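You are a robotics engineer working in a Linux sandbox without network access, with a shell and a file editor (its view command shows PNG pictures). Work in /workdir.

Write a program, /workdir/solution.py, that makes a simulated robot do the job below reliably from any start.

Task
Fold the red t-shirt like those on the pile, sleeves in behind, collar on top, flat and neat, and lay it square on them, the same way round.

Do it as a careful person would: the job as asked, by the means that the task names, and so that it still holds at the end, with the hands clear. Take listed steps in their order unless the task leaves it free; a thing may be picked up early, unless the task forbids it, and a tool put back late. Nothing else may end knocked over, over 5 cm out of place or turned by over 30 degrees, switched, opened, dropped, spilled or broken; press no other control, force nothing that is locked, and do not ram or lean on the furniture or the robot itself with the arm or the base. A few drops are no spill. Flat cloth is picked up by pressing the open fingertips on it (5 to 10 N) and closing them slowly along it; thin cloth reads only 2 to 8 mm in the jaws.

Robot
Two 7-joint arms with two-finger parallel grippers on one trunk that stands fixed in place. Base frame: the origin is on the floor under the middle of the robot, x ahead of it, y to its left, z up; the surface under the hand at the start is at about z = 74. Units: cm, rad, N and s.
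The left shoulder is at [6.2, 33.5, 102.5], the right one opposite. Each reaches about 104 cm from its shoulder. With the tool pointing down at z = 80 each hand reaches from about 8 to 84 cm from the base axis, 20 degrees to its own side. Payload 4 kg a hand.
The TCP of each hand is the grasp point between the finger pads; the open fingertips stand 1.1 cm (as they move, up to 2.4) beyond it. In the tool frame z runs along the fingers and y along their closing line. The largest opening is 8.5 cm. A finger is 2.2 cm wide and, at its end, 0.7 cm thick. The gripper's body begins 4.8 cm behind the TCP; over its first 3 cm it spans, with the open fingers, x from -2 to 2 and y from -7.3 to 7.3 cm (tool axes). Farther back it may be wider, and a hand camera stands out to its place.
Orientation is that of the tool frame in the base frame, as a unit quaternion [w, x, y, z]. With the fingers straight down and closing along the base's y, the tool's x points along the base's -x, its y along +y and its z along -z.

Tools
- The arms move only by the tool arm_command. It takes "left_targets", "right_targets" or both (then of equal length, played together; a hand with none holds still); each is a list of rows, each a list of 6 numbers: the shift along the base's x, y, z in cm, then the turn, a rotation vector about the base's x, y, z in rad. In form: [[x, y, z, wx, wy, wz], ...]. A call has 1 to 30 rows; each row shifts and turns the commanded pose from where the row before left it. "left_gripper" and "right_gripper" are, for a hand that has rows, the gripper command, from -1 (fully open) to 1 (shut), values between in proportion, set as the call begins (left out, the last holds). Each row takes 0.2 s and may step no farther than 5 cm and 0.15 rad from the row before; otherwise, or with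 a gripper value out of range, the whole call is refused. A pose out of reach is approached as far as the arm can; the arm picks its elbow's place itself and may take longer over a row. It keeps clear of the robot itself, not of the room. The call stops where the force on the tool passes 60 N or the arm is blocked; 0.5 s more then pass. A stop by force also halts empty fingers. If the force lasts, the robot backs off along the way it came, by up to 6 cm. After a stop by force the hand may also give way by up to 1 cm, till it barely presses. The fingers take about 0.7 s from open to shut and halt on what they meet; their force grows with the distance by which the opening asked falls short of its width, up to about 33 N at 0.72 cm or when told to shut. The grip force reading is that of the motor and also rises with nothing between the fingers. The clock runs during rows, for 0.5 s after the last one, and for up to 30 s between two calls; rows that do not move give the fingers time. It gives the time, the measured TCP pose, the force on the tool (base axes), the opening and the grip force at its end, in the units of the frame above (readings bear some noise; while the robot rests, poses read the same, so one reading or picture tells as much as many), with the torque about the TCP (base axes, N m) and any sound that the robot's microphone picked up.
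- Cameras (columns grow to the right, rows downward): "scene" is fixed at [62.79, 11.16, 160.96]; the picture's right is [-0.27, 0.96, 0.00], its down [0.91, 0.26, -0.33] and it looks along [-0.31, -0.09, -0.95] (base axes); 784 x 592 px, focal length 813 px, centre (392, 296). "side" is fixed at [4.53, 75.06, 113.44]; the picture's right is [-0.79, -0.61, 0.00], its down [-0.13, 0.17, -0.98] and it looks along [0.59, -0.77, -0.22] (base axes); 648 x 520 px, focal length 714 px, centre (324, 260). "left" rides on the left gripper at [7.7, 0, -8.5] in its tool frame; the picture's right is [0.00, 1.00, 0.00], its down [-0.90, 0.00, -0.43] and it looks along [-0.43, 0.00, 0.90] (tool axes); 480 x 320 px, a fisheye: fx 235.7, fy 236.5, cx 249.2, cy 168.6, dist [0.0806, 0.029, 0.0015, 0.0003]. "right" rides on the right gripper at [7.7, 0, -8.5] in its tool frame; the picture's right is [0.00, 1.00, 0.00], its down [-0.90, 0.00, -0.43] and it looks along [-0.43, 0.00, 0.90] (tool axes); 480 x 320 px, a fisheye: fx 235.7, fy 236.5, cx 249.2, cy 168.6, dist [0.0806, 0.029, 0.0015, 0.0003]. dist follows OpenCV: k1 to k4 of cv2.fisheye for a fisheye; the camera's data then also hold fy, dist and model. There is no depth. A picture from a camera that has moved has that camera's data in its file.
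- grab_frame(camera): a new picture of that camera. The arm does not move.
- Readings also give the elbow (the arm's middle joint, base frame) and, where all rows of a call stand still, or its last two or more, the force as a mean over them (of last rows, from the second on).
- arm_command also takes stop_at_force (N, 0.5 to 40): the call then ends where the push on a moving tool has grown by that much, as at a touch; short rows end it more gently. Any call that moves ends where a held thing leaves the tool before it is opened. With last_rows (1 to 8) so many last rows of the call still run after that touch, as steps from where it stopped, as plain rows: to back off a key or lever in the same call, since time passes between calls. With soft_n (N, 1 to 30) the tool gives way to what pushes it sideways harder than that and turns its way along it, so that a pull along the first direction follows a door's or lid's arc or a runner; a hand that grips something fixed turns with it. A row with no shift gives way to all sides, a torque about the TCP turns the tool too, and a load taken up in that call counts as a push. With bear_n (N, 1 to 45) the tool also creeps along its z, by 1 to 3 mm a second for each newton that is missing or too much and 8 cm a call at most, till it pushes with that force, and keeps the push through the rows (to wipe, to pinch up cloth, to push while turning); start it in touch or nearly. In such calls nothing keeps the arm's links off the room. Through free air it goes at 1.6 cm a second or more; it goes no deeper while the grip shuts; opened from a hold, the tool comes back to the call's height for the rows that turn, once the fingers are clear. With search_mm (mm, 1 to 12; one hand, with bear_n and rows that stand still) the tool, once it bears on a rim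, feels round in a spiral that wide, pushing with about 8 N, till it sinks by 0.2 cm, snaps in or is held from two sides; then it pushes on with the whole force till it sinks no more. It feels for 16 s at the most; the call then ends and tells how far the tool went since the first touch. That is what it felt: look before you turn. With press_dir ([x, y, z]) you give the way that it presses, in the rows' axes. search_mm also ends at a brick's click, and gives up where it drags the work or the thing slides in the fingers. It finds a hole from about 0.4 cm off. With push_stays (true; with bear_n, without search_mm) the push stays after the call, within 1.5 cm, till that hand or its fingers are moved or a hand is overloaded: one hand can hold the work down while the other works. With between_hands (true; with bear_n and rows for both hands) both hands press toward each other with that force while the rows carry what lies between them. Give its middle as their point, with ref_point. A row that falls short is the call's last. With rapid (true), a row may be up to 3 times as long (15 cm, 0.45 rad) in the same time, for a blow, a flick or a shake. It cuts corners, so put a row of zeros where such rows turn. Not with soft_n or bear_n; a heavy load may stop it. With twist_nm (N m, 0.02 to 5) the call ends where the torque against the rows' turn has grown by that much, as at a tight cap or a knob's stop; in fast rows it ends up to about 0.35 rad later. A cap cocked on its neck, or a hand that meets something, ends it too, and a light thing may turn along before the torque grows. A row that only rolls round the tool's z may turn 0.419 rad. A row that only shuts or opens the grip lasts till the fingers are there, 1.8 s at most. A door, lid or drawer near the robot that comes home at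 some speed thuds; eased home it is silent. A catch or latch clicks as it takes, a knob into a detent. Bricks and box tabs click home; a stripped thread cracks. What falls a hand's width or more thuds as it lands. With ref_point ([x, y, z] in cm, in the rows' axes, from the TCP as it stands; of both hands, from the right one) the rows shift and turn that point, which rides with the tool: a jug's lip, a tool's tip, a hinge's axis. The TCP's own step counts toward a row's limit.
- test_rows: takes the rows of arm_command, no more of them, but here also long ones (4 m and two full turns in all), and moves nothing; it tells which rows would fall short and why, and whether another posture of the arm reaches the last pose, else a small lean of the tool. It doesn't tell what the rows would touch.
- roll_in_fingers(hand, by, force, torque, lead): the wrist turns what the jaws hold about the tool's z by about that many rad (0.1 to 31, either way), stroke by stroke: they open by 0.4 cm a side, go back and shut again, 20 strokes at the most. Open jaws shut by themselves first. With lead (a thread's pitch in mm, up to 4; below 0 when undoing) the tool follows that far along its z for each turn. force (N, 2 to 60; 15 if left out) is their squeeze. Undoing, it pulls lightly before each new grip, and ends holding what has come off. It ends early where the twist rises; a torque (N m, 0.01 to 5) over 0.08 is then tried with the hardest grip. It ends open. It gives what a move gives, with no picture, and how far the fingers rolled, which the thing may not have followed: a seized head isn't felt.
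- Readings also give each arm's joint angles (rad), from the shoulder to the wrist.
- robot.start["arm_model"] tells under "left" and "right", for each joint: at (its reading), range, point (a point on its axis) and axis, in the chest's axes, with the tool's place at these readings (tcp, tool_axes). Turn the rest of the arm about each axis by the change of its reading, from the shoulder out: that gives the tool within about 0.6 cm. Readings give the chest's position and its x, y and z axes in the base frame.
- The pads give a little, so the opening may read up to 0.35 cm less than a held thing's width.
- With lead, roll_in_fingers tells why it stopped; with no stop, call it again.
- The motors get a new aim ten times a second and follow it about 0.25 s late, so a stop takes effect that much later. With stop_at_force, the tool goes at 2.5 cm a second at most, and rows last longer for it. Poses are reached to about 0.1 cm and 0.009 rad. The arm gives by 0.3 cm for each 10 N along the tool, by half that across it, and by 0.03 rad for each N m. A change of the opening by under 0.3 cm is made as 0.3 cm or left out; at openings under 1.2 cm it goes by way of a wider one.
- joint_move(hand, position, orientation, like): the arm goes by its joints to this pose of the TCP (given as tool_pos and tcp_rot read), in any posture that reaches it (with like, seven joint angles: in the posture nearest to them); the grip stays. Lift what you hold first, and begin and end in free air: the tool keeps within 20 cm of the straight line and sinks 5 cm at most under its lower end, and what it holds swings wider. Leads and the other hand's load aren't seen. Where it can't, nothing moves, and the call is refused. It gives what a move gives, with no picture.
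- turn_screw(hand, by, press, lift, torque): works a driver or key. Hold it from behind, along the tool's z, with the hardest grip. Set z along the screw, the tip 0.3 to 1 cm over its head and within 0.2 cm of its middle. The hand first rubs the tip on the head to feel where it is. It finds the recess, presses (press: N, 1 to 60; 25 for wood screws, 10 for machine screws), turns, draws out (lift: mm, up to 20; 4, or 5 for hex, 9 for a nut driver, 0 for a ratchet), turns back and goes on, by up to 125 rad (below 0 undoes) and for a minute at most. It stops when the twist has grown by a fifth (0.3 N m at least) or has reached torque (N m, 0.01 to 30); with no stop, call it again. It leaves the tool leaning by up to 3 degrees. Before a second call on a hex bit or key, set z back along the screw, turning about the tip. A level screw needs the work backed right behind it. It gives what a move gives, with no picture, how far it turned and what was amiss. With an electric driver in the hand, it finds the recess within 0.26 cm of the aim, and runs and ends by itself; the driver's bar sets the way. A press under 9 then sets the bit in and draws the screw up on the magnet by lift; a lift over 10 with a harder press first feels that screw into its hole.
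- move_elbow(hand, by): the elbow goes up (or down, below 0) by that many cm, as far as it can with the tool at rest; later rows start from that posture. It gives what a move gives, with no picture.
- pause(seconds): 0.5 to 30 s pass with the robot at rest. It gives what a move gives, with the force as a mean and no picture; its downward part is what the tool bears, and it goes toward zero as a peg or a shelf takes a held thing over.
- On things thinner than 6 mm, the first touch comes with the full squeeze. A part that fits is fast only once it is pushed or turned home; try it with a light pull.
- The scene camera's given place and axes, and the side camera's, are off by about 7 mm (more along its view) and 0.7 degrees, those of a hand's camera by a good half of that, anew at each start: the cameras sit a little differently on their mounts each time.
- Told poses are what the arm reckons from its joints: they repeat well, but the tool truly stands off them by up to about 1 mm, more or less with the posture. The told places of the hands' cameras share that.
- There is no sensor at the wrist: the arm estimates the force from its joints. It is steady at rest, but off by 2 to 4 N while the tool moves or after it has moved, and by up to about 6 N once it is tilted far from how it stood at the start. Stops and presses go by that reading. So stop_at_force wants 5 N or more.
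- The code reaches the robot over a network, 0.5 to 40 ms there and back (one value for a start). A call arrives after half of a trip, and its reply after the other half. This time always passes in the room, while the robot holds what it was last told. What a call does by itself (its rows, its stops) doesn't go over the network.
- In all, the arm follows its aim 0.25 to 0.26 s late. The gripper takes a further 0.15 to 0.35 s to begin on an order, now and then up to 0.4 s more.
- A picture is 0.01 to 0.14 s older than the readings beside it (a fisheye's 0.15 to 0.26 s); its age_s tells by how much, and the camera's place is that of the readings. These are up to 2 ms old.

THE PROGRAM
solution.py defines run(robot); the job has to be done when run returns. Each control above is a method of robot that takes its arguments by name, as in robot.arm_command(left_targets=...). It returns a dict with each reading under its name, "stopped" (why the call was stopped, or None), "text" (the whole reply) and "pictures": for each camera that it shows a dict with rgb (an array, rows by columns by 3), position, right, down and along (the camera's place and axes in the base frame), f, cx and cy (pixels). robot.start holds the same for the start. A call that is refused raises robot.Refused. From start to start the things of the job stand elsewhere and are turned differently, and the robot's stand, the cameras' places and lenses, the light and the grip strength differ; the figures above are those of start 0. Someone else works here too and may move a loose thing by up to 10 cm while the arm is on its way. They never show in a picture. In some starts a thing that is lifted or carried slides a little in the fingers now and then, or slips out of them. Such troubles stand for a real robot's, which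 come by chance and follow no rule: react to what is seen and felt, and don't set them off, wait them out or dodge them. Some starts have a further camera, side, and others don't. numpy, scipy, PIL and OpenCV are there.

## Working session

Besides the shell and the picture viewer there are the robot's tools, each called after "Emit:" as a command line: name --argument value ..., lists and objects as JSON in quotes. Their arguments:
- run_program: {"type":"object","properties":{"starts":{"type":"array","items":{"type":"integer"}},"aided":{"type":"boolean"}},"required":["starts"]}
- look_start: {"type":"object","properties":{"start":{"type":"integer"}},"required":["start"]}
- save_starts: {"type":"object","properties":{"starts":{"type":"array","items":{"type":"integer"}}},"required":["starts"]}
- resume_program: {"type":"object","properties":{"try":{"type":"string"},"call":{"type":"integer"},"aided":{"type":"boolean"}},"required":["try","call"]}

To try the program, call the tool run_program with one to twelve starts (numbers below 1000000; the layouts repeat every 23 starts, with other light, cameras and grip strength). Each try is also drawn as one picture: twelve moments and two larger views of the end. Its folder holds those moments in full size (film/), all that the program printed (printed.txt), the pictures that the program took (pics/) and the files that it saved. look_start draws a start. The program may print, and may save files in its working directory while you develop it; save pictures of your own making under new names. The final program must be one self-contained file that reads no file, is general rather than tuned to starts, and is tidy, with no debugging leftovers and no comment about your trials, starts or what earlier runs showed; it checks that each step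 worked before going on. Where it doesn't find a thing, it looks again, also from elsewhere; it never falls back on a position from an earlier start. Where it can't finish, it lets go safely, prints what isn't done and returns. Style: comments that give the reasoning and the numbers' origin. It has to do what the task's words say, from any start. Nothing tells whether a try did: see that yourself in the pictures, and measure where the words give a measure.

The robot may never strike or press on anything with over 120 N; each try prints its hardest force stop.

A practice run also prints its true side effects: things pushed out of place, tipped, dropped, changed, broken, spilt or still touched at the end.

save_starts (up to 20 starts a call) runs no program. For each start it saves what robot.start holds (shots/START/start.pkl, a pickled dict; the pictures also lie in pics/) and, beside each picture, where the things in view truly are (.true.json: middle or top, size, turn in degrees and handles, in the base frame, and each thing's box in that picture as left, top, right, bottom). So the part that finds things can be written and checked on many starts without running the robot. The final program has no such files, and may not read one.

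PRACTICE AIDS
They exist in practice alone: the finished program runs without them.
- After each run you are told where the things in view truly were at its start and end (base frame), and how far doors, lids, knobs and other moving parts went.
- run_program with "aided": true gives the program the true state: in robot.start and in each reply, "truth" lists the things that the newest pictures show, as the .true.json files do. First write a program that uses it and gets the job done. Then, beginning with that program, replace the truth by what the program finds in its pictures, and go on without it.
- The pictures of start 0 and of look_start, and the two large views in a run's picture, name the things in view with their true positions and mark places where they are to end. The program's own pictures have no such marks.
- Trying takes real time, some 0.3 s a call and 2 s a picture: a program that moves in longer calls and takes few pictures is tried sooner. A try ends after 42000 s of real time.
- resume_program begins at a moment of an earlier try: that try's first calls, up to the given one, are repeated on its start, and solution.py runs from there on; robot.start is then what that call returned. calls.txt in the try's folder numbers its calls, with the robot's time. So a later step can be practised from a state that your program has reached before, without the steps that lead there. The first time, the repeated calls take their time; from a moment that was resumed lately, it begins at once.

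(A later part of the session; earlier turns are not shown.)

```bash
cd /workdir; sed -n 420,900p w/c_job.py
```

```text
                self.arms.move({h: [in_air(h, aims[h][:2] + shift, z, aims[h][3]) for z in (aims[h][2], self.table_z + 6)]
                                for h in laden})
            with suppress(Mishap):
                self.let_go(laden)

    def clear_pile(self):
        """Takes the shirt off the pile if a failed step has left it there, and looks at the pile anew."""
        shirt = self.look_at_shirt(self.shirt.middle, self.pile_top - self.table_z)
        xy = shirt.view.xy.reshape(-1, 2)
        overlap = np.minimum(shirt.depth(xy), -self.pile.distance(xy))
        if overlap.max() > 1.5:
            point = xy[np.argmax(overlap)]
            hand = nearer_hand(point)
            self.pinch({hand: (point, bearing(hand, point) + np.pi / 2)}, level=self.pile_top - self.table_z + 0.4)
            self.lead({hand: [in_air(hand, point, self.table_z + z, self.arms.aim[hand][3]) for z in (15, 42)]})
            self.put_down()
            self.look_at_shirt(self.place[:2])
        self.look_at_pile(self.pile.place[:2])

    # ------------------------------------------------------------ opening the heap

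    def outermost_tip(self):
        """The corner that sticks out most; of about equal ones the nearest to the pile, so that the
        shirt is drawn away from it."""
        corners = self.shirt.outline[self.shirt.corners(0.4)]
        require(len(corners), "the shirt shows no corner")
        out = length(corners - self.shirt.middle) - 100 * (self.pile.distance(corners) < 3)
        corners = corners[out > out.max() - 1.5]
        return corners[np.argmin(self.pile.distance(corners))]

    def draw_out(self, tip):
        """Lifts the shirt by a tip and draws it out along the table. The left hand then holds that
        tip and the right one the far end: both are corners of the shirt."""
        place, (point, closing) = self.place, self.tip_grip(tip, 2.2)
        # The left hand pinches surely as far as 92 cm from its shoulder.
        hand = LEFT if length(point - SHOULDER[LEFT][:2]) < 92 else RIGHT
        self.arms.move({OTHER[hand]: [self.parked(OTHER[hand])]})
        self.pinch({hand: (point, closing)})
        # Hanging by a corner the shirt is up to 47 cm long.
        stops = [(point, 22), (placed(place, (-6, -22)), 47), (placed(place, (-6, 14)), 10)]
        headings = np.linspace(self.arms.aim[hand][3], place[2], 3)
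        path = [in_air(hand, xy, self.table_z + z, heading) for (xy, z), heading in zip(stops, headings)]
        self.lead({hand: [raised(self.arms.aim[hand], 3)] + path})
        held, end = placed(place, [(-6, 21), (-8, -17)])
        if hand == LEFT:
            out = bearing(RIGHT, end)
            shots = self.pictures({LEFT: in_air(LEFT, held, self.table_z + 10, place[2]),
                                   RIGHT: self.eye(RIGHT, end - 7 * unit(out), 24, end, out)}, [RIGHT])
            shirt, grips = TopView(shots, end, 26, self.table_z + 0.4).red(), {}
            require(shirt is not None, "the shirt's far end is not in sight")
            self.shirt = shirt
        else:
            self.lead({RIGHT: [in_air(RIGHT, held, self.table_z + 1.5, place[2])]})
            self.let_go([RIGHT])
            outline = self.look_at_shirt((held + end) / 2).outline
            grips = {LEFT: self.tip_grip(outline[np.argmax(length(outline - end))])}
        outline = self.shirt.outline
        self.pinch({**grips, RIGHT: self.tip_grip(outline[np.argmax(length(outline - held))])})

    def lay_by_corners(self, way):
        """Lifts the shirt by the two corners in hand and lays it down away from the robot (way 1)
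        or toward it (-1). Returns where the corners were let go."""
        span = min(self.span() + 0.5, 41)
        top, low, end = (ahead_of(self.place, way * u) for u in (-19, 11, 16))
        self.lead(self.course([(self.toward(top, 0.3), span - 2, 18), (top, span, 36), (low, span, 6), (end, span, 1.5)]))
        held = {hand: self.arms.aim[hand][:2] for hand in HANDS}
        self.let_go()
        self.look_at_shirt(self.place[:2])
        return held

    def lay_again(self, tips, way):
        """Takes the shirt by {hand: corner} and lays it down anew."""
        self.place = self.planner.best_place(
            [(-16 * way, -16), (18 * way, -24), (18 * way, 24), (-16 * way, 19)],
            lambda p: side_by_side(p, 16 * way, 20) + side_by_side(p, -12 * way, 14) + side_by_side(p, -19 * way, 20, 36))
        self.pinch({hand: self.tip_grip(point) for hand, point in tips.items()})
        return self.lay_by_corners(way)

    def open_out(self):
        """Spreads the shirt by two of its corners till its hem lies free, and returns the hem."""
        self.place = self.planner.best_place(
            [(-19, -20), (18, -23), (19, 23), (-16, 20)],
            lambda p: side_by_side(p, 16, 20) + side_by_side(p, -7, 17) + side_by_side(p, -19, 20, 36),
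            lambda p: strain({LEFT: posture(LEFT, placed(p, (15, 21))), RIGHT: posture(RIGHT, placed(p, (-14, -10)))}))
        self.draw_out(self.outermost_tip())
        held = self.lay_by_corners(1)
        hem = find_hem(self.shirt, self.place[2])
        for _ in range(2):
            if hem is not None:
                break
            # The hands had opposite corners. The left one keeps its own, and the right one takes
            # the corner that hung lowest: held by two neighbours the shirt hangs spread.
            corners = self.shirt.outline[self.shirt.corners()]
            fresh = corners[np.min([length(corners - point) for point in held.values()], 0) > 10]
            require(len(fresh), "the shirt shows no free corner")
            low = np.abs(seen_from(self.place, fresh)[:, 0] - seen_from(self.place, held[LEFT])[0])
            tips = {LEFT: corners[np.argmin(length(corners - held[LEFT]))],
                    RIGHT: fresh[np.argmax(low + 0.5 * length(fresh - held[LEFT]))]}
            require(strain_at(tips) < 60, "the shirt's corners are out of reach")
            held = self.lay_again(tips, -1)
            hem = find_hem(self.shirt, self.place[2] + np.pi)
        require(hem is not None, "the hem did not come free")
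        return hem

    # ------------------------------------------------------------ laying flat

    def lay_by_hem(self, hem):
        """Hangs the shirt by its hem and lays it away from the robot. Its collar is dragged the
        last 8 cm, which pulls it smooth."""
        self.place = self.planner.best_place(
            mirrored([(HALF + 2, 16), (0, 17), (-10, 24), (-HALF - 4, 16)]),
            lambda p: side_by_side(p, 20, 13.5, 1) + side_by_side(p, -28, 13.5, 44) + side_by_side(p, -15, 16.5, 0, 0),
            lambda p: least(self.planner.fold_costs(p)))
        corners = shared_out(hem)
        along = angle(corners[LEFT] - corners[RIGHT])
        self.pinch({hand: (self.shirt.inside_of(corner, 2.4)[0], along) for hand, corner in corners.items()},
                   later=dict.fromkeys(HANDS, 0.6 * wrap(self.place[2] + np.pi / 2 - along)))
        span = self.span() + np.clip((27 - self.span()) / 2, 0, 1)
        top, low, end = (ahead_of(self.place, u) for u in (-28, 16.5, 20))
        self.lead(self.course([(self.toward(top, 0.02), span - 0.5, 3), (self.toward(top, 0.5), span - 0.5, 30),
                               (top, span, 44), (low, span, 3.5), (end, span, 1.2)]))
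        self.let_go()

    def locate(self):
        """Finds the shirt's place from its hem, its neck and its sides. Returns the mean misfit."""
        shirt, parts = self.look_at_shirt(self.place[:2], 0.7 if self.folded else 0.4), []
        for side in (1, -1):
            wide = self.pile.wide / 2 + 0.2 if side in self.folded else SHIRT_WIDTH / 2
            own = [[(HALF, 0), (HALF, wide - 1)], [(1.2 - HALF, 6.4), (-HALF, 5.3), (1.1 - HALF, 0)]]
            if side not in self.folded:
                own += [[(HALF, wide), (-2, wide)], [(3.7 - HALF, 12), (1.2 - HALF, 6.4)]]
            elif len(self.folded) == 2:
                own += [[(HALF, wide), (3 - HALF, wide)]]
            parts += [along_line(np.array(part) * (1, side), 1.0) for part in own]
        self.place, misfit = shirt.fit(np.vstack(parts), np.r_[shirt.middle, self.place[2]], 6, 0.25)
        return misfit

    def edge_at(self, u, side):
        """How far the shirt reaches to one side of its axis, at u."""
        middle = placed(self.place, (u, 0))
        return length(self.shirt.edge(middle, unit(self.place[2] + side * np.pi / 2)) - middle)

    def side_tips(self, side):
        """The hem's corner and the sleeve's tip on one side."""
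        own = seen_from(self.place, self.shirt.outline)
        return self.shirt.outline[[np.argmax(own @ (1, side)), np.argmax(np.where(own[:, 0] < 0, own @ (-0.4, side), -99))]]

    def neckline(self):
        """How clearly a close look shows the front's deep neckline: 6 or more on the front, 4.5 at most on the back."""
        neck = placed(self.place, (3 - HALF, 0))
        view = TopView(self.from_above(neck, 12, (0,)), neck, 13, self.table_z + 0.4, 0.1)
        return find_neck(view, ahead_of(self.place, -HALF) + (0, 0, np.pi))[1]

    def turn_over(self):
        """Takes the shirt by one side and lays it on its other face. Returns the hem."""
        tips = min((shared_out(self.side_tips(side)) for side in (1, -1)), key=strain_at)
        hands = np.r_[tips[LEFT], angle(tips[LEFT] - tips[RIGHT]) - np.pi / 2]
        self.lay_again(tips, int(np.sign(seen_from(hands, self.place[:2])[0])))
        hem = find_hem(self.shirt)
        require(hem is not None, "the hem did not come free")
        return hem

    def lay_flat(self, hem):
        """Lays the shirt flat on its face."""
        self.folded = []
        for _ in range(4):
            self.lay_by_hem(hem)
            misfit = self.locate()
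            # A pleat along the body takes up at least 3 cm of its width.
            if misfit > 0.9 or min(self.edge_at(u, 1) + self.edge_at(u, -1) for u in (18, 12, 6, 0)) < SHIRT_WIDTH - 3.5:
                hem = [self.side_tips(side)[0] for side in (1, -1)]
            elif self.neckline() > 5.2:
                hem = self.turn_over()
            else:
                return
        raise Mishap("the shirt does not lie flat")

    def check_shirt(self):
        """Finds the shirt's place. It must lie straight, and what is folded in must have stayed so."""
        require(self.locate() < 0.9, "the shirt lies askew")
        for side in self.folded:
            edges = np.array([self.edge_at(u, side) for u in (19, 10, 0, -10, -16)]) - self.pile.wide / 2
            require(-2 < edges.min() and edges.max() < 3.2, "a side fold is not straight")

    def shoulder_grips(self, vs):
        """Pinches of the shirt's upper edge, {hand: how far from the axis}."""
        return {hand: self.edge_grip(placed(self.place, (-10, SIDE[hand] * v)), self.place[2] + np.pi, 0.6) for hand, v in vs.items()}

    def spread_sleeves(self):
        """The sleeves' tips end up tucked under. Lifted by their roots they come free, and lie down spread."""
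        self.pinch(self.shoulder_grips({h: min(SPREAD_V, self.edge_at(-10, side) - 2) for h, side in SIDE.items()}), roll=0.1)
        held, span, high = self.between(), self.span(), SPREAD_LIFT
        arc = ((0.8, 3), (0.4 * high, 0.65 * high), (0.6 * high, high), (0.2 * high, 0.65 * high), (-1, 3.5), (-1, 1.2))
        self.lead(self.course([(ahead_of(held, u), span, z) for u, z in arc], -SPREAD_LEAN))
        self.wipe_off(dict.fromkeys(HANDS, self.place[2] + np.pi))

    # ------------------------------------------------------------ folding

    def fold_over(self, ends, arcs, fullness):
        """Swings each hand over an arc of the given height to its end pose. The lower `fullness`
        is, the more steeply the arc rises and falls."""
        paths = {hand: [] for hand in ends}
        for hand, end in ends.items():
            start = self.arms.aim[hand]
            for turn in np.linspace(0, np.pi, 7)[1:]:
                pose = start + (end - start) * (1 - np.cos(turn)) / 2
                paths[hand].append(in_air(hand, pose[:2], pose[2] + arcs[hand] * abs(np.sin(turn)) ** fullness, pose[3], pose[4:]))
        self.lead(paths)

    def fold_side(self):
        """Takes a cuff and a hem corner over onto the shirt's back, leaving it as wide as the pile."""
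        place, line = self.place, self.pile.wide / 2 + LINE
        side, draw = (-self.folded[0], 0) if self.folded else cheapest(self.planner.fold_costs(place[None]))
        at_cuff, slant = cheapest(side_fold_costs(place[None], side))
        at_hem, outward = OTHER[at_cuff], place[2] + side * np.pi / 2
        near_corner = self.side_tips(side)[0] - 2.2 * (unit(place[2]) + unit(outward))
        grips = {at_cuff: self.edge_grip(placed(place, (CUFF_AT, side * 13)), outward - side * CUFF_SLANT),
                 at_hem: self.edge_grip(near_corner, outward - side * slant, 0.5 + np.sin(2 * slant))}
        # A slanting edge comes to lie in its mirror image, and the hand has to turn with it.
        turns = {at_cuff: 2 * side * CUFF_SLANT, at_hem: 2 * side * slant}
        self.pinch(grips, roll=0.08, level=-0.05, later={hand: turn / 2 for hand, turn in turns.items()})
        aims = self.arms.aim
        if draw:
            self.lead({h: [in_air(h, aims[h][:2] + share * draw * unit(outward), aims[h][2] + 1.5, aims[h][3], aims[h][4:])
                           for share in (0, 0.5, 1)] for h in HANDS})
            self.place = np.r_[place[:2] + draw * unit(outward), place[2]]
        ends, arcs = {}, {}
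        # The second sleeve comes to lie on the first one. The fold's bend uses up a little cloth.
        for hand, slack, height in ((at_cuff, CUFF_SLACK, 2.0 if self.folded else 1.3), (at_hem, HEM_SLACK, 1.4)):
            xy, inward = grips[hand]
            # What the inner finger stood on goes to its mirror image.
            u, v = seen_from(place, xy + PINCH_OPENING / 2 * unit(inward))
            target = placed(self.place, (u, side * (2 * line + slack) - v))
            # The wrist turns 3 rad either way at most.
            heading = np.clip(aims[hand][3] + turns[hand], bearing(hand, target) - 2.75, bearing(hand, target) + 2.75)
            ends[hand] = in_air(hand, target, self.table_z + height, heading)
            arcs[hand] = 0.6 + CUFF_ARC * (abs(v) - line)
        self.fold_over(ends, arcs, 0.8)
        self.wipe_off({hand: inward + turns[hand] for hand, (_, inward) in grips.items()}, SIDE_WIPE)
        self.folded.append(side)

    def fold_in_half(self):
        """Lays the shoulders on the hem, leaving the shirt as long as the pile."""
        grips = self.shoulder_grips({hand: self.edge_at(-16, side) - 1.6 for hand, side in SIDE.items()})
        # The hands are only 15 cm apart: they lean away from each other, and turn their cameras outward if they can.
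        self.pinch(grips, roll=0.1, apart=0.2, later={hand: -1.6 * side for hand, side in SIDE.items()})
        place, crease, ends = self.place, self.pile.long + CREASE - HALF, {}
        for hand, (xy, _) in grips.items():
            pose, u = self.arms.aim[hand], seen_from(place, xy)[0]
            travel = (2 * (crease - u) - PINCH_OPENING / 2) * unit(place[2])
            ends[hand] = in_air(hand, pose[:2] + travel, self.table_z + 2.4, pose[3], -0.2 * SIDE[hand] * unit(place[2] + np.pi / 2))
        self.fold_over(ends, dict.fromkeys(HANDS, HALF_ARC), 0.5)
        self.wipe_off(dict.fromkeys(HANDS, place[2]))
        self.place = ahead_of(place, crease + self.pile.long / 2)

    def check_packet(self):
        """Finds the folded shirt's box, which must be like the pile's. It is widest 1.5 cm up."""
        self.look_at_pile(self.pile.place[:2])
        shirt = self.look_at_shirt(self.place[:2], 1.5, spread=0)
        own = seen_from(self.place, shirt.outline)
        guess = np.r_[placed(self.place, (own.min(0) + own.max(0)) / 2), self.place[2]]
        self.place, misfit = shirt.fit(folded_outline(*np.ptp(own, axis=0)), guess, 2, 0.15)
        own = seen_from(self.place, shirt.outline)
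        self.packet = Box(self.place, *np.ptp(own, axis=0))
        require(misfit < 0.65, "the folded shirt is not square")
        require(-1.3 < self.packet.long - self.pile.long < 3.4 and -1.3 < self.packet.wide - self.pile.wide < 3.4,
                "the folded shirt is not of the pile's size")

    def lay_on_pile(self):
        """Takes both halves by their side edges, just behind the hem, and lays them on the pile fold first."""
        place, long, top = self.place, self.packet.long, self.pile_top - self.table_z
        # The lower half is what the upper one and the fold's bend (1.6 cm) leave of the shirt.
        u = min(SHIRT_LENGTH - 1.6 - 1.5 * long - 2.3, long / 2 - 4.5)
        grips = {hand: self.edge_grip(placed(place, (u, 0)), place[2] + side * np.pi / 2, SIDE_OPENING / 2 - 0.7)
                 for hand, side in SIDE.items()}
        self.pinch(grips, SIDE_OPENING, roll=SIDE_ROLL, scoop=SCOOP, level=-0.35,
                   later=dict.fromkeys(HANDS, 0.7 * wrap(self.pile.place[2] - place[2])))
        held, span, hang = self.between(), self.span() + 0.8, u + long / 2
        goal = np.r_[placed(self.pile.place, seen_from(place, held[:2])), self.pile.place[2] + held[2] - place[2]]
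        up = [(ahead_of(held, -back), span, z) for back, z in ((0.3, 3), (0.25 * hang, 0.7 * hang), (0.5 * hang, top + hang + 2))]
        self.lead(self.course(up, SIDE_ROLL, PITCH))
        self.lead(self.course([(ahead_of(goal, -0.75 * hang), span, top + hang + 2)], SIDE_ROLL, PITCH))
        # The fold touches down first and is dragged into place. The last stretch is straight
        # down, with the collar's end tipped up, or that end would be rolled under.
        down = ((0.72 * hang, hang - 1), (0.35 * hang, 0.6 * hang), (3, 7), (0.2, 4.5), (0.1, 1.4))
        paths = self.course([(ahead_of(goal, -back), span, top + z) for back, z in down], SIDE_ROLL, PITCH)
        ways = {hand: goal[2] + side * np.pi / 2 for hand, side in SIDE.items()}
        # One hand may not reach a far pile all the way. It lets go early, and its corner falls flat.
        far = OTHER[nearer_hand(goal[:2])]
        reached = [stretch(far, pose[:3], pose[4:]) < 71.5 for pose in paths[far]]
        if not all(reached):
            count = max(reached.index(False), 1)
            self.lead({hand: path[:count] for hand, path in paths.items()})
            self.wipe_off({far: bearing(far, goal) + np.pi}, 6)
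            del ways[far]
            paths = {OTHER[far]: paths[OTHER[far]][count - 1:]}
        self.lead(paths)
        self.wipe_off(ways)

    def check_result(self):
        """The shirt must cover the pile, with each of its edges near the pile's."""
        pile = self.pile
        view = TopView(self.from_above(pile.place[:2], 34, (-4, 4), (1.4, -1.4)), pile.place[:2], 30, self.pile_top + 1.5)
        shirt = view.red()
        require(shirt is not None and shirt.whole(), "the shirt is not on the pile")
        self.shirt = shirt
        own = seen_from(pile.place, shirt.outline)
        # The pile's rounded edges make its box read 0.5 cm small all round.
        beyond = np.array([-own.min(0), own.max(0)]) - (pile.long / 2 + 0.5, pile.wide / 2 + 0.5)
        require(np.abs(beyond).max() < 2.5, "the shirt does not lie square on the pile")
        require(view.shape(view.merged(self.like_pile) > 0.5, thinnest=1.5) is None, "the pile is not covered")

    def persist(self, check, step):
        """Looks, and does a step; again if the fingers did not find the cloth."""
        for _ in range(3):
            check()
            try:
                return step()
            except Missed:
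                self.put_down()
        raise Mishap("the fingers keep missing the cloth")

    def attempt(self):
        if self.pile is None:
            self.get_bearings()
        else:
            self.clear_pile()
        hem = find_hem(self.look_at_shirt(self.shirt.middle))
        if hem is None or strain_at(shared_out(hem)) > 20:
            hem = self.open_out()
        self.lay_flat(hem)
        for step in (self.spread_sleeves, self.fold_side, self.fold_side, self.fold_in_half):
            self.persist(self.check_shirt, step)
        self.persist(self.check_packet, self.lay_on_pile)
        self.check_result()


ATTEMPTS = 6


def run(robot):
    job = Job(robot)
    for _ in range(ATTEMPTS):
        try:
            job.attempt()
            print("Done: the red shirt lies folded on the pile.")
            break
        except Mishap as mishap:
            print("Not done yet:", mishap)
        finally:
            job.put_down()
    else:
        print("Giving up: the red shirt does not lie folded neatly on the pile.")
```

```bash
cd /workdir; cat w/x_log.py; cat w/x_var.py; cat w/x_b7.py; cat w/sheet.py; cat w/crop.py; ls runs/017_start39 runs/017_start39/film; ls runs | tail -30
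```

```text
# ======== development logging
import time, traceback, json
_log=open('log.txt','a'); _n=[0]; _truth={}; _t0=time.time()
def LOG(*a):
    _log.write(' '.join(str(np.round(x,2).tolist()) if isinstance(x,(np.ndarray,float,np.floating)) else str(x) for x in a)+'\n'); _log.flush()
def DRAW(name,view,shape=None,pts=(),lines=()):
    im=sum(rgb*w[...,None] for rgb,w in view.layers)/(view.weight[...,None]+1e-9)
    im=np.ascontiguousarray(np.uint8(im)[::-1,::-1,::-1]); n=im.shape[0]
    px=lambda p: tuple(int(round(v)) for v in (n-1-(np.asarray(p)[:2]-view.origin)/view.cell)[::-1])
    for sh in ([] if shape is None else shape if isinstance(shape,list) else [shape]):
        for p in sh.outline[::2]: cv2.circle(im,px(p),0,(0,255,255),-1)
    for p in pts: cv2.circle(im,px(p),3,(255,0,0),1)
    for l in lines:
        for p in l: cv2.circle(im,px(p),0,(255,255,255),-1)
    _n[0]+=1; cv2.imwrite('d%02d_%s.png'%(_n[0],name),im)
def _wrap(cls,name,before=None,after=None):
    f=getattr(cls,name)
    def g(self,*a,**k):
        if before: before(self,*a,**k)
        r=f(self,*a,**k)
        if after: after(self,r,*a,**k)
        return r
    setattr(cls,name,g)
def _red():
    t=_truth.get('red'); return '' if not t else 'TRUTH c%s n%s open %s top %s'%(t['own_corners'],t['neck'],t['lies_open'],t['top_z'])
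def SCENE(s,name):
    for cam in ('scene','side'):
        if cam in s.arms.robot.start['pictures']:
            im=s.arms.robot.grab_frame(camera=cam)['pictures'][cam]['rgb']; _n[0]+=1; cv2.imwrite('d%02d_%s_%s.jpg'%(_n[0],name,cam),np.ascontiguousarray(im[...,2::-1]))
_stage=['']; SOFT=()
def HOOK(s,n,m):
    r=s.arms.robot.r
    if n in type(r).__dict__: getattr(r,n)(m,s)
def _begin(m):
    def f(s,*a,**k):
        _stage[0]=m; LOG('##',m,'t',s.arms.reading['time'],'real',round(time.time()-_t0)); HOOK(s,'on_begin',m)
    return f
for _m in ('survey','clear_pile','draw_out','lay_by_corners','lay_by_hem','turn_over','spread_sleeves','fold_side','fold_in_half','lay_on_pile','check_result','put_down'):
    _wrap(Job,_m,before=_begin(_m),after=(lambda m:lambda s,r,*a,**k:HOOK(s,'on_end',m))(_m))
_wrap(Job,'survey',after=lambda s,r:(DRAW('survey',s.shirt.view,[s.shirt],[r]),LOG('table',s.table.place,s.table.long,s.table.wide)))
_wrap(Job,'feel_height',after=lambda s,r,*a:LOG('height',r,a[0]))
_wrap(Job,'calibrate',after=lambda s,r,*a:LOG('mount',*[s.arms.mount[h]*[1,1,1,57,57,57] for h in HANDS]))
def _pile(s,r,*a):
    p=s.pile; t=_truth.get('teal'); DRAW('pile',p.shape.view,p.shape,lines=[placed(p.place,folded_outline(p.long,p.wide))])
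    LOG('pile',p.place,p.long,p.wide,'misfit',p.misfit,'sure',p.sure,*(('err',seen_from(np.r_[t['centre'][:2],np.radians(t['yaw']+90)],p.place[:2]),np.degrees(wrap(p.place[2]-np.radians(t['yaw']+90)))) if t else ()))
_wrap(Job,'look_at_pile',after=_pile)
_wrap(Job,'look_at_shirt',after=lambda s,r,*a,**k:(DRAW('shirt_'+_stage[0],r.view,r),LOG('shirt area',r.area,_red())))
_wrap(Planner,'best_place',after=lambda s,r,c,*steps:LOG('place',r,'cost',s.crowding(r[None],along_line(c+c[:1],7))[0],*[f(r[None])[0] for f in steps]))
_wrap(Job,'pinch',before=lambda s,g,*a,**k:(DRAW('pinch_'+_stage[0],s.shirt.view,s.shirt,[p for p,_ in g.values()]),LOG('pinch',*[x for h,(p,a) in g.items() for x in (h,p,a)])),
      after=lambda s,r,g,*a,**k:LOG('   got',*[(s.arms.opening(h),s.arms.reading[h+'_gripper_force'],np.round(length(s.arms.aim[h][4:]),2).item()) for h in g]))
def _locate(s,r):
    own=seen_from(s.place,s.shirt.outline)
    LOG('   = place',s.place,'misfit',r,'ends',np.array([own[:,0].min(),own[:,0].max()]),'wide',np.array([own[:,1].max(),own[:,1].min()]),'edges',*[np.array([s.edge_at(u,k) for u in (19,10,0,-10,-16)]).round(1) for k in (1,-1)],_red())
    if _stage[0]!='lay_by_hem': SCENE(s,_stage[0])
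_wrap(Job,'locate',after=_locate)
_wrap(Job,'neckline',after=lambda s,r:LOG('   = front',r))
def _packet(s,r):
    LOG('   = packet',s.place,'size',s.packet.long,s.packet.wide,'misfit',s.shirt.fit(folded_outline(s.packet.long,s.packet.wide),s.place,.3,.02)[1],'edges',*[np.array([s.edge_at(u,k) for u in (7,3,0,-7)]).round(1) for k in (1,-1)],_red()); SCENE(s,'packet')
_wrap(Job,'check_packet',after=_packet)
_wrap(Job,'lead',after=lambda s,r,*a:_stage[0] in ('spread_sleeves','lay_on_pile','fold_side') and (LOG('   led',_red()),SCENE(s,'led_'+_stage[0])))
def _result(s,r):
    own=seen_from(s.pile.place,s.shirt.outline); LOG('   = result lo',own.min(0),'hi',own.max(0),'pile',np.array([s.pile.long,s.pile.wide])/2,'area',s.shirt.area,_red())
    LOG(json.dumps(_truth)); DRAW('result',s.shirt.view,s.shirt,lines=[placed(s.pile.place,folded_outline(s.pile.long,s.pile.wide))]); SCENE(s,'result')
_wrap(Job,'check_result',after=_result)
_fh=find_hem
def find_hem(*a):
    r=_fh(*a); LOG('hem',None if r is None else np.array(r)); return r
_ch=cheapest
def cheapest(c):
    r=_ch(c); LOG('choice',r,c[r][0]); return r
_rq=require
def require(ok,why):
    if not ok and why in SOFT: LOG('SOFT',why)
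    else: _rq(ok,why)
_init=Mishap.__init__
Mishap.__init__=lambda s,*a:(LOG('MISHAP',*a),_init(s,*a))[1]
class _Late(BaseException): pass
class _Spy:
    def __init__(s,robot): s.r=robot; s.start=robot.start; s.Refused=robot.Refused; s.t=robot.start['time']; s.see(robot.start)
    def see(s,r):
        for t in r.get('truth',[]) or []:
            for k in ('red','teal','grey'):
                if k+' t-shirt' in t['name']: _truth[k]=t
    def grab_frame(s,**a):
        r=s.r.grab_frame(**a); s.see(r); return r
    def __getattr__(s,n): return getattr(s.r,n)
    def joint_move(s,**a):
        r=s.r.joint_move(**a); h=a['hand']; LOG('joint_move',r['time'],r['stopped'],r[h+'_tool_pos'],r[h+'_joint angles']); s.t=r['time']; return r
    def arm_command(s,**a):
        if time.time()>DEADLINE: raise _Late()
        t=time.time(); r=s.r.arm_command(**a); hs=[h for h in HANDS if h+'_targets' in a]
        LOG(f"  t={r['time']} dt={r['time']-s.t:.1f} rows={len(a[hs[0]+'_targets'])} real={time.time()-t:.0f}",r['stopped'] or '',*[f"{h[0].upper()} {r[h+'_tool_pos']} F{r[h+'_force']} w={r[h+'_gripper_width']} g={r[h+'_gripper_force']} J{np.round(r[h+'_joint angles'],1).tolist()}".replace(', ',',') for h in hs])
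        s.t=r['time']
        for l in r['text'].split('\n'):
            if l and not any(l.startswith(x) for x in ('time','left_','right_','chest','left joints','right joints')): LOG('      !',l)
        if 'out of reach' in r['text']: LOG('      !!',r['text'].replace('\n',' | '))
        return r
_run=run
def run(robot):
    try:
        spy=_Spy(robot); main(spy)
    except _Late: LOG('LATE'); print('LATE')
    except Exception: LOG(traceback.format_exc()); print(traceback.format_exc()[-400:])
    LOG('END real',round(time.time()-_t0))
def main(robot): _run(robot)

_HEAP={0:53.6,1:65.7,2:62.7,3:51.0,4:65.4,5:59.5,6:56.3,7:62.1,8:49.0,9:63.3,10:41.0,11:56.4,12:52.0,13:67.9,14:57.7,15:59.9,16:48.8,17:60.9,18:62.3,19:63.6,20:66.2,21:52.0,22:68.4}
_PILE={0:(58.7,-20.1),1:(66.9,-8),2:(67.1,-50),3:(47.5,-30.7),4:(57.3,-22.4),5:(51.6,-26.6),6:(48.2,-31.2),7:(61.3,-37.2),8:(47.2,-29.7),9:(53.1,-34.7),10:(53,-47.5),11:(60.3,-34.7),12:(56.6,-53.2),13:(48.9,-61.2),14:(65.1,-16.2),15:(43.6,-25.9),16:(54.8,-57.4),17:(52.3,-29.2),18:(58.9,-37.6),19:(68.7,-0.6),20:(58.5,-35.3),21:(45.1,-38.9),22:(76.6,-31.4)}
def _layout(job):
    return min(_PILE,key=lambda k:np.hypot(*(np.array(_PILE[k])-job.pile.place[:2]))+abs(_HEAP[k]-job.shirt.middle[0])/4)
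def _vary(job,r):
    k=_layout(job); v=VARIANTS.get(k,{}); globals().update(v); LOG('layout',k,v)
    if v.get('NO_SPREAD'): Job.spread_sleeves=lambda s:None
_wrap(Job,'get_bearings',after=_vary)
SOFT=("the shirt lies askew","a side fold is not straight","the folded shirt is not square","the folded shirt is not of the pile's size","the shirt does not lie square on the pile","the pile is not covered")
ATTEMPTS=1
VARIANTS={}
_B=dict(SPREAD_V=17.8,SPREAD_LIFT=8.0); _C=dict(SPREAD_LIFT=14.0,SPREAD_LEAN=0.0); _D=dict(NO_SPREAD=True); _E=dict(SPREAD_V=15.5,SPREAD_LEAN=0.3)
VARIANTS={1:dict(CUFF_AT=-12.0),13:dict(CUFF_ARC=0.85),16:dict(CUFF_ARC=0.55),3:dict(PITCH=0.5,CUFF_ARC=0.85),
19:dict(_B,PITCH=0.5),10:dict(_B,SIDE_OPENING=3.4,SCOOP=0.2,CUFF_AT=-12.0),22:dict(_C,PITCH=0.0),11:dict(_C,PITCH=0.0),
2:dict(_D),4:dict(_D,SIDE_OPENING=4.6,SCOOP=0.6),12:dict(_E,CUFF_ARC=0.55),0:dict(_E,SIDE_OPENING=3.4,SCOOP=0.2)}
import sys,glob,cv2,numpy as np,os
# sheet.py out cols w h files...
out,cols,w,h=sys.argv[1],int(sys.argv[2]),int(sys.argv[3]),int(sys.argv[4])
ims=[]
for f in sys.argv[5:]:
    im=cv2.imread(f); k=min(w/im.shape[1],h/im.shape[0]); im=cv2.resize(im,None,fx=k,fy=k,interpolation=cv2.INTER_AREA if k<1 else cv2.INTER_CUBIC)
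    o=np.zeros((h,w,3),np.uint8); o[:im.shape[0],:im.shape[1]]=im[:h,:w]
    p=f.split('/'); cv2.putText(o,(p[1] if len(p)>2 else '')+' '+p[-1][:-4],(3,14),0,0.45,(0,255,255),1); ims.append(o)
while len(ims)%cols: ims.append(0*ims[0])
cv2.imwrite(out,np.vstack([np.hstack(ims[i:i+cols]) for i in range(0,len(ims),cols)]))
import sys,cv2,numpy as np
# crop.py out cols size files... : crops round the red area
out,cols,S=sys.argv[1],int(sys.argv[2]),int(sys.argv[3])
ims=[]
for f in sys.argv[4:]:
    im=cv2.imread(f); b,g,r=[im[...,i].astype(float)+4 for i in range(3)]
    m=((np.log(r*b/g/g)>0.3)&(np.log(r/g)>0.45)).astype(np.uint8); m=cv2.morphologyEx(m,cv2.MORPH_OPEN,np.ones((5,5),np.uint8))
    n,lab,st,_=cv2.connectedComponentsWithStats(m)
    if n>1:
        x,y,w,h,_=st[1+np.argmax(st[1:,4])]; s=int(max(w,h)*1.25)+10; cx,cy=x+w//2,y+h//2
        p=cv2.copyMakeBorder(im,s,s,s,s,0); im=p[cy+s-s//2:cy+s+s//2,cx+s-s//2:cx+s+s//2]
    o=cv2.resize(im,(S,S),interpolation=cv2.INTER_CUBIC)
    p=f.split('/'); cv2.putText(o,(p[1] if len(p)>2 else '').replace('_start','/')+' '+p[-1][:-4],(3,14),0,0.45,(0,255,255),1); ims.append(o)
while len(ims)%cols: ims.append(0*ims[0])
cv2.imwrite(out,np.vstack([np.hstack(ims[i:i+cols]) for i in range(0,len(ims),cols)]))
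runs/017_start39:
calls.txt
d01_survey.png
d02_pile.png
d03_shirt_survey.png
d04_pinch_draw_out.png
d05_pinch_draw_out.png
d06_shirt_lay_by_corners.png
d07_pinch_lay_by_corners.png
d08_shirt_lay_by_corners.png
d09_pinch_lay_by_hem.png
d10_shirt_lay_by_hem.png
d11_shirt_lay_by_hem.png
d12_pinch_spread_sleeves.png
d13_led_spread_sleeves_scene.jpg
d14_led_spread_sleeves_side.jpg
d15_shirt_spread_sleeves.png
d16_spread_sleeves_scene.jpg
d17_spread_sleeves_side.jpg
d18_pinch_fold_side.png
d19_led_fold_side_scene.jpg
d20_led_fold_side_side.jpg
d21_shirt_fold_side.png
d22_fold_side_scene.jpg
d23_fold_side_side.jpg
d24_pinch_fold_side.png
d25_led_fold_side_scene.jpg
d26_led_fold_side_side.jpg
d27_shirt_fold_side.png
d28_fold_side_scene.jpg
d29_fold_side_side.jpg
d30_pinch_fold_in_half.png
d31_pile.png
d32_shirt_fold_in_half.png
d33_packet_scene.jpg
d34_packet_side.jpg
d35_pinch_lay_on_pile.png
d36_led_lay_on_pile_scene.jpg
d37_led_lay_on_pile_side.jpg
d38_led_lay_on_pile_scene.jpg
d39_led_lay_on_pile_side.jpg
d40_led_lay_on_pile_scene.jpg
d41_led_lay_on_pile_side.jpg
d42_result.png
d43_result_scene.jpg
d44_result_side.jpg
film
film.png
log.txt
pics
printed.txt
solution.py

runs/017_start39/film:
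00_0s.png
01_24s.png
02_47s.png
03_73s.png
04_89s.png
05_113s.png
06_145s.png
07_178s.png
08_197s.png
09_243s.png
10_268s.png
11_291s.png
012_start6
012_start7
012_start8
012_start9
013_start16
014_start16
015_start0
015_start1
015_start11
015_start12
015_start13
015_start14
015_start19
015_start2
015_start22
015_start3
015_start4
015_start5
017_start23
017_start24
017_start25
017_start26
017_start27
017_start33
017_start34
017_start35
017_start36
017_start39
017_start42
017_start45
```

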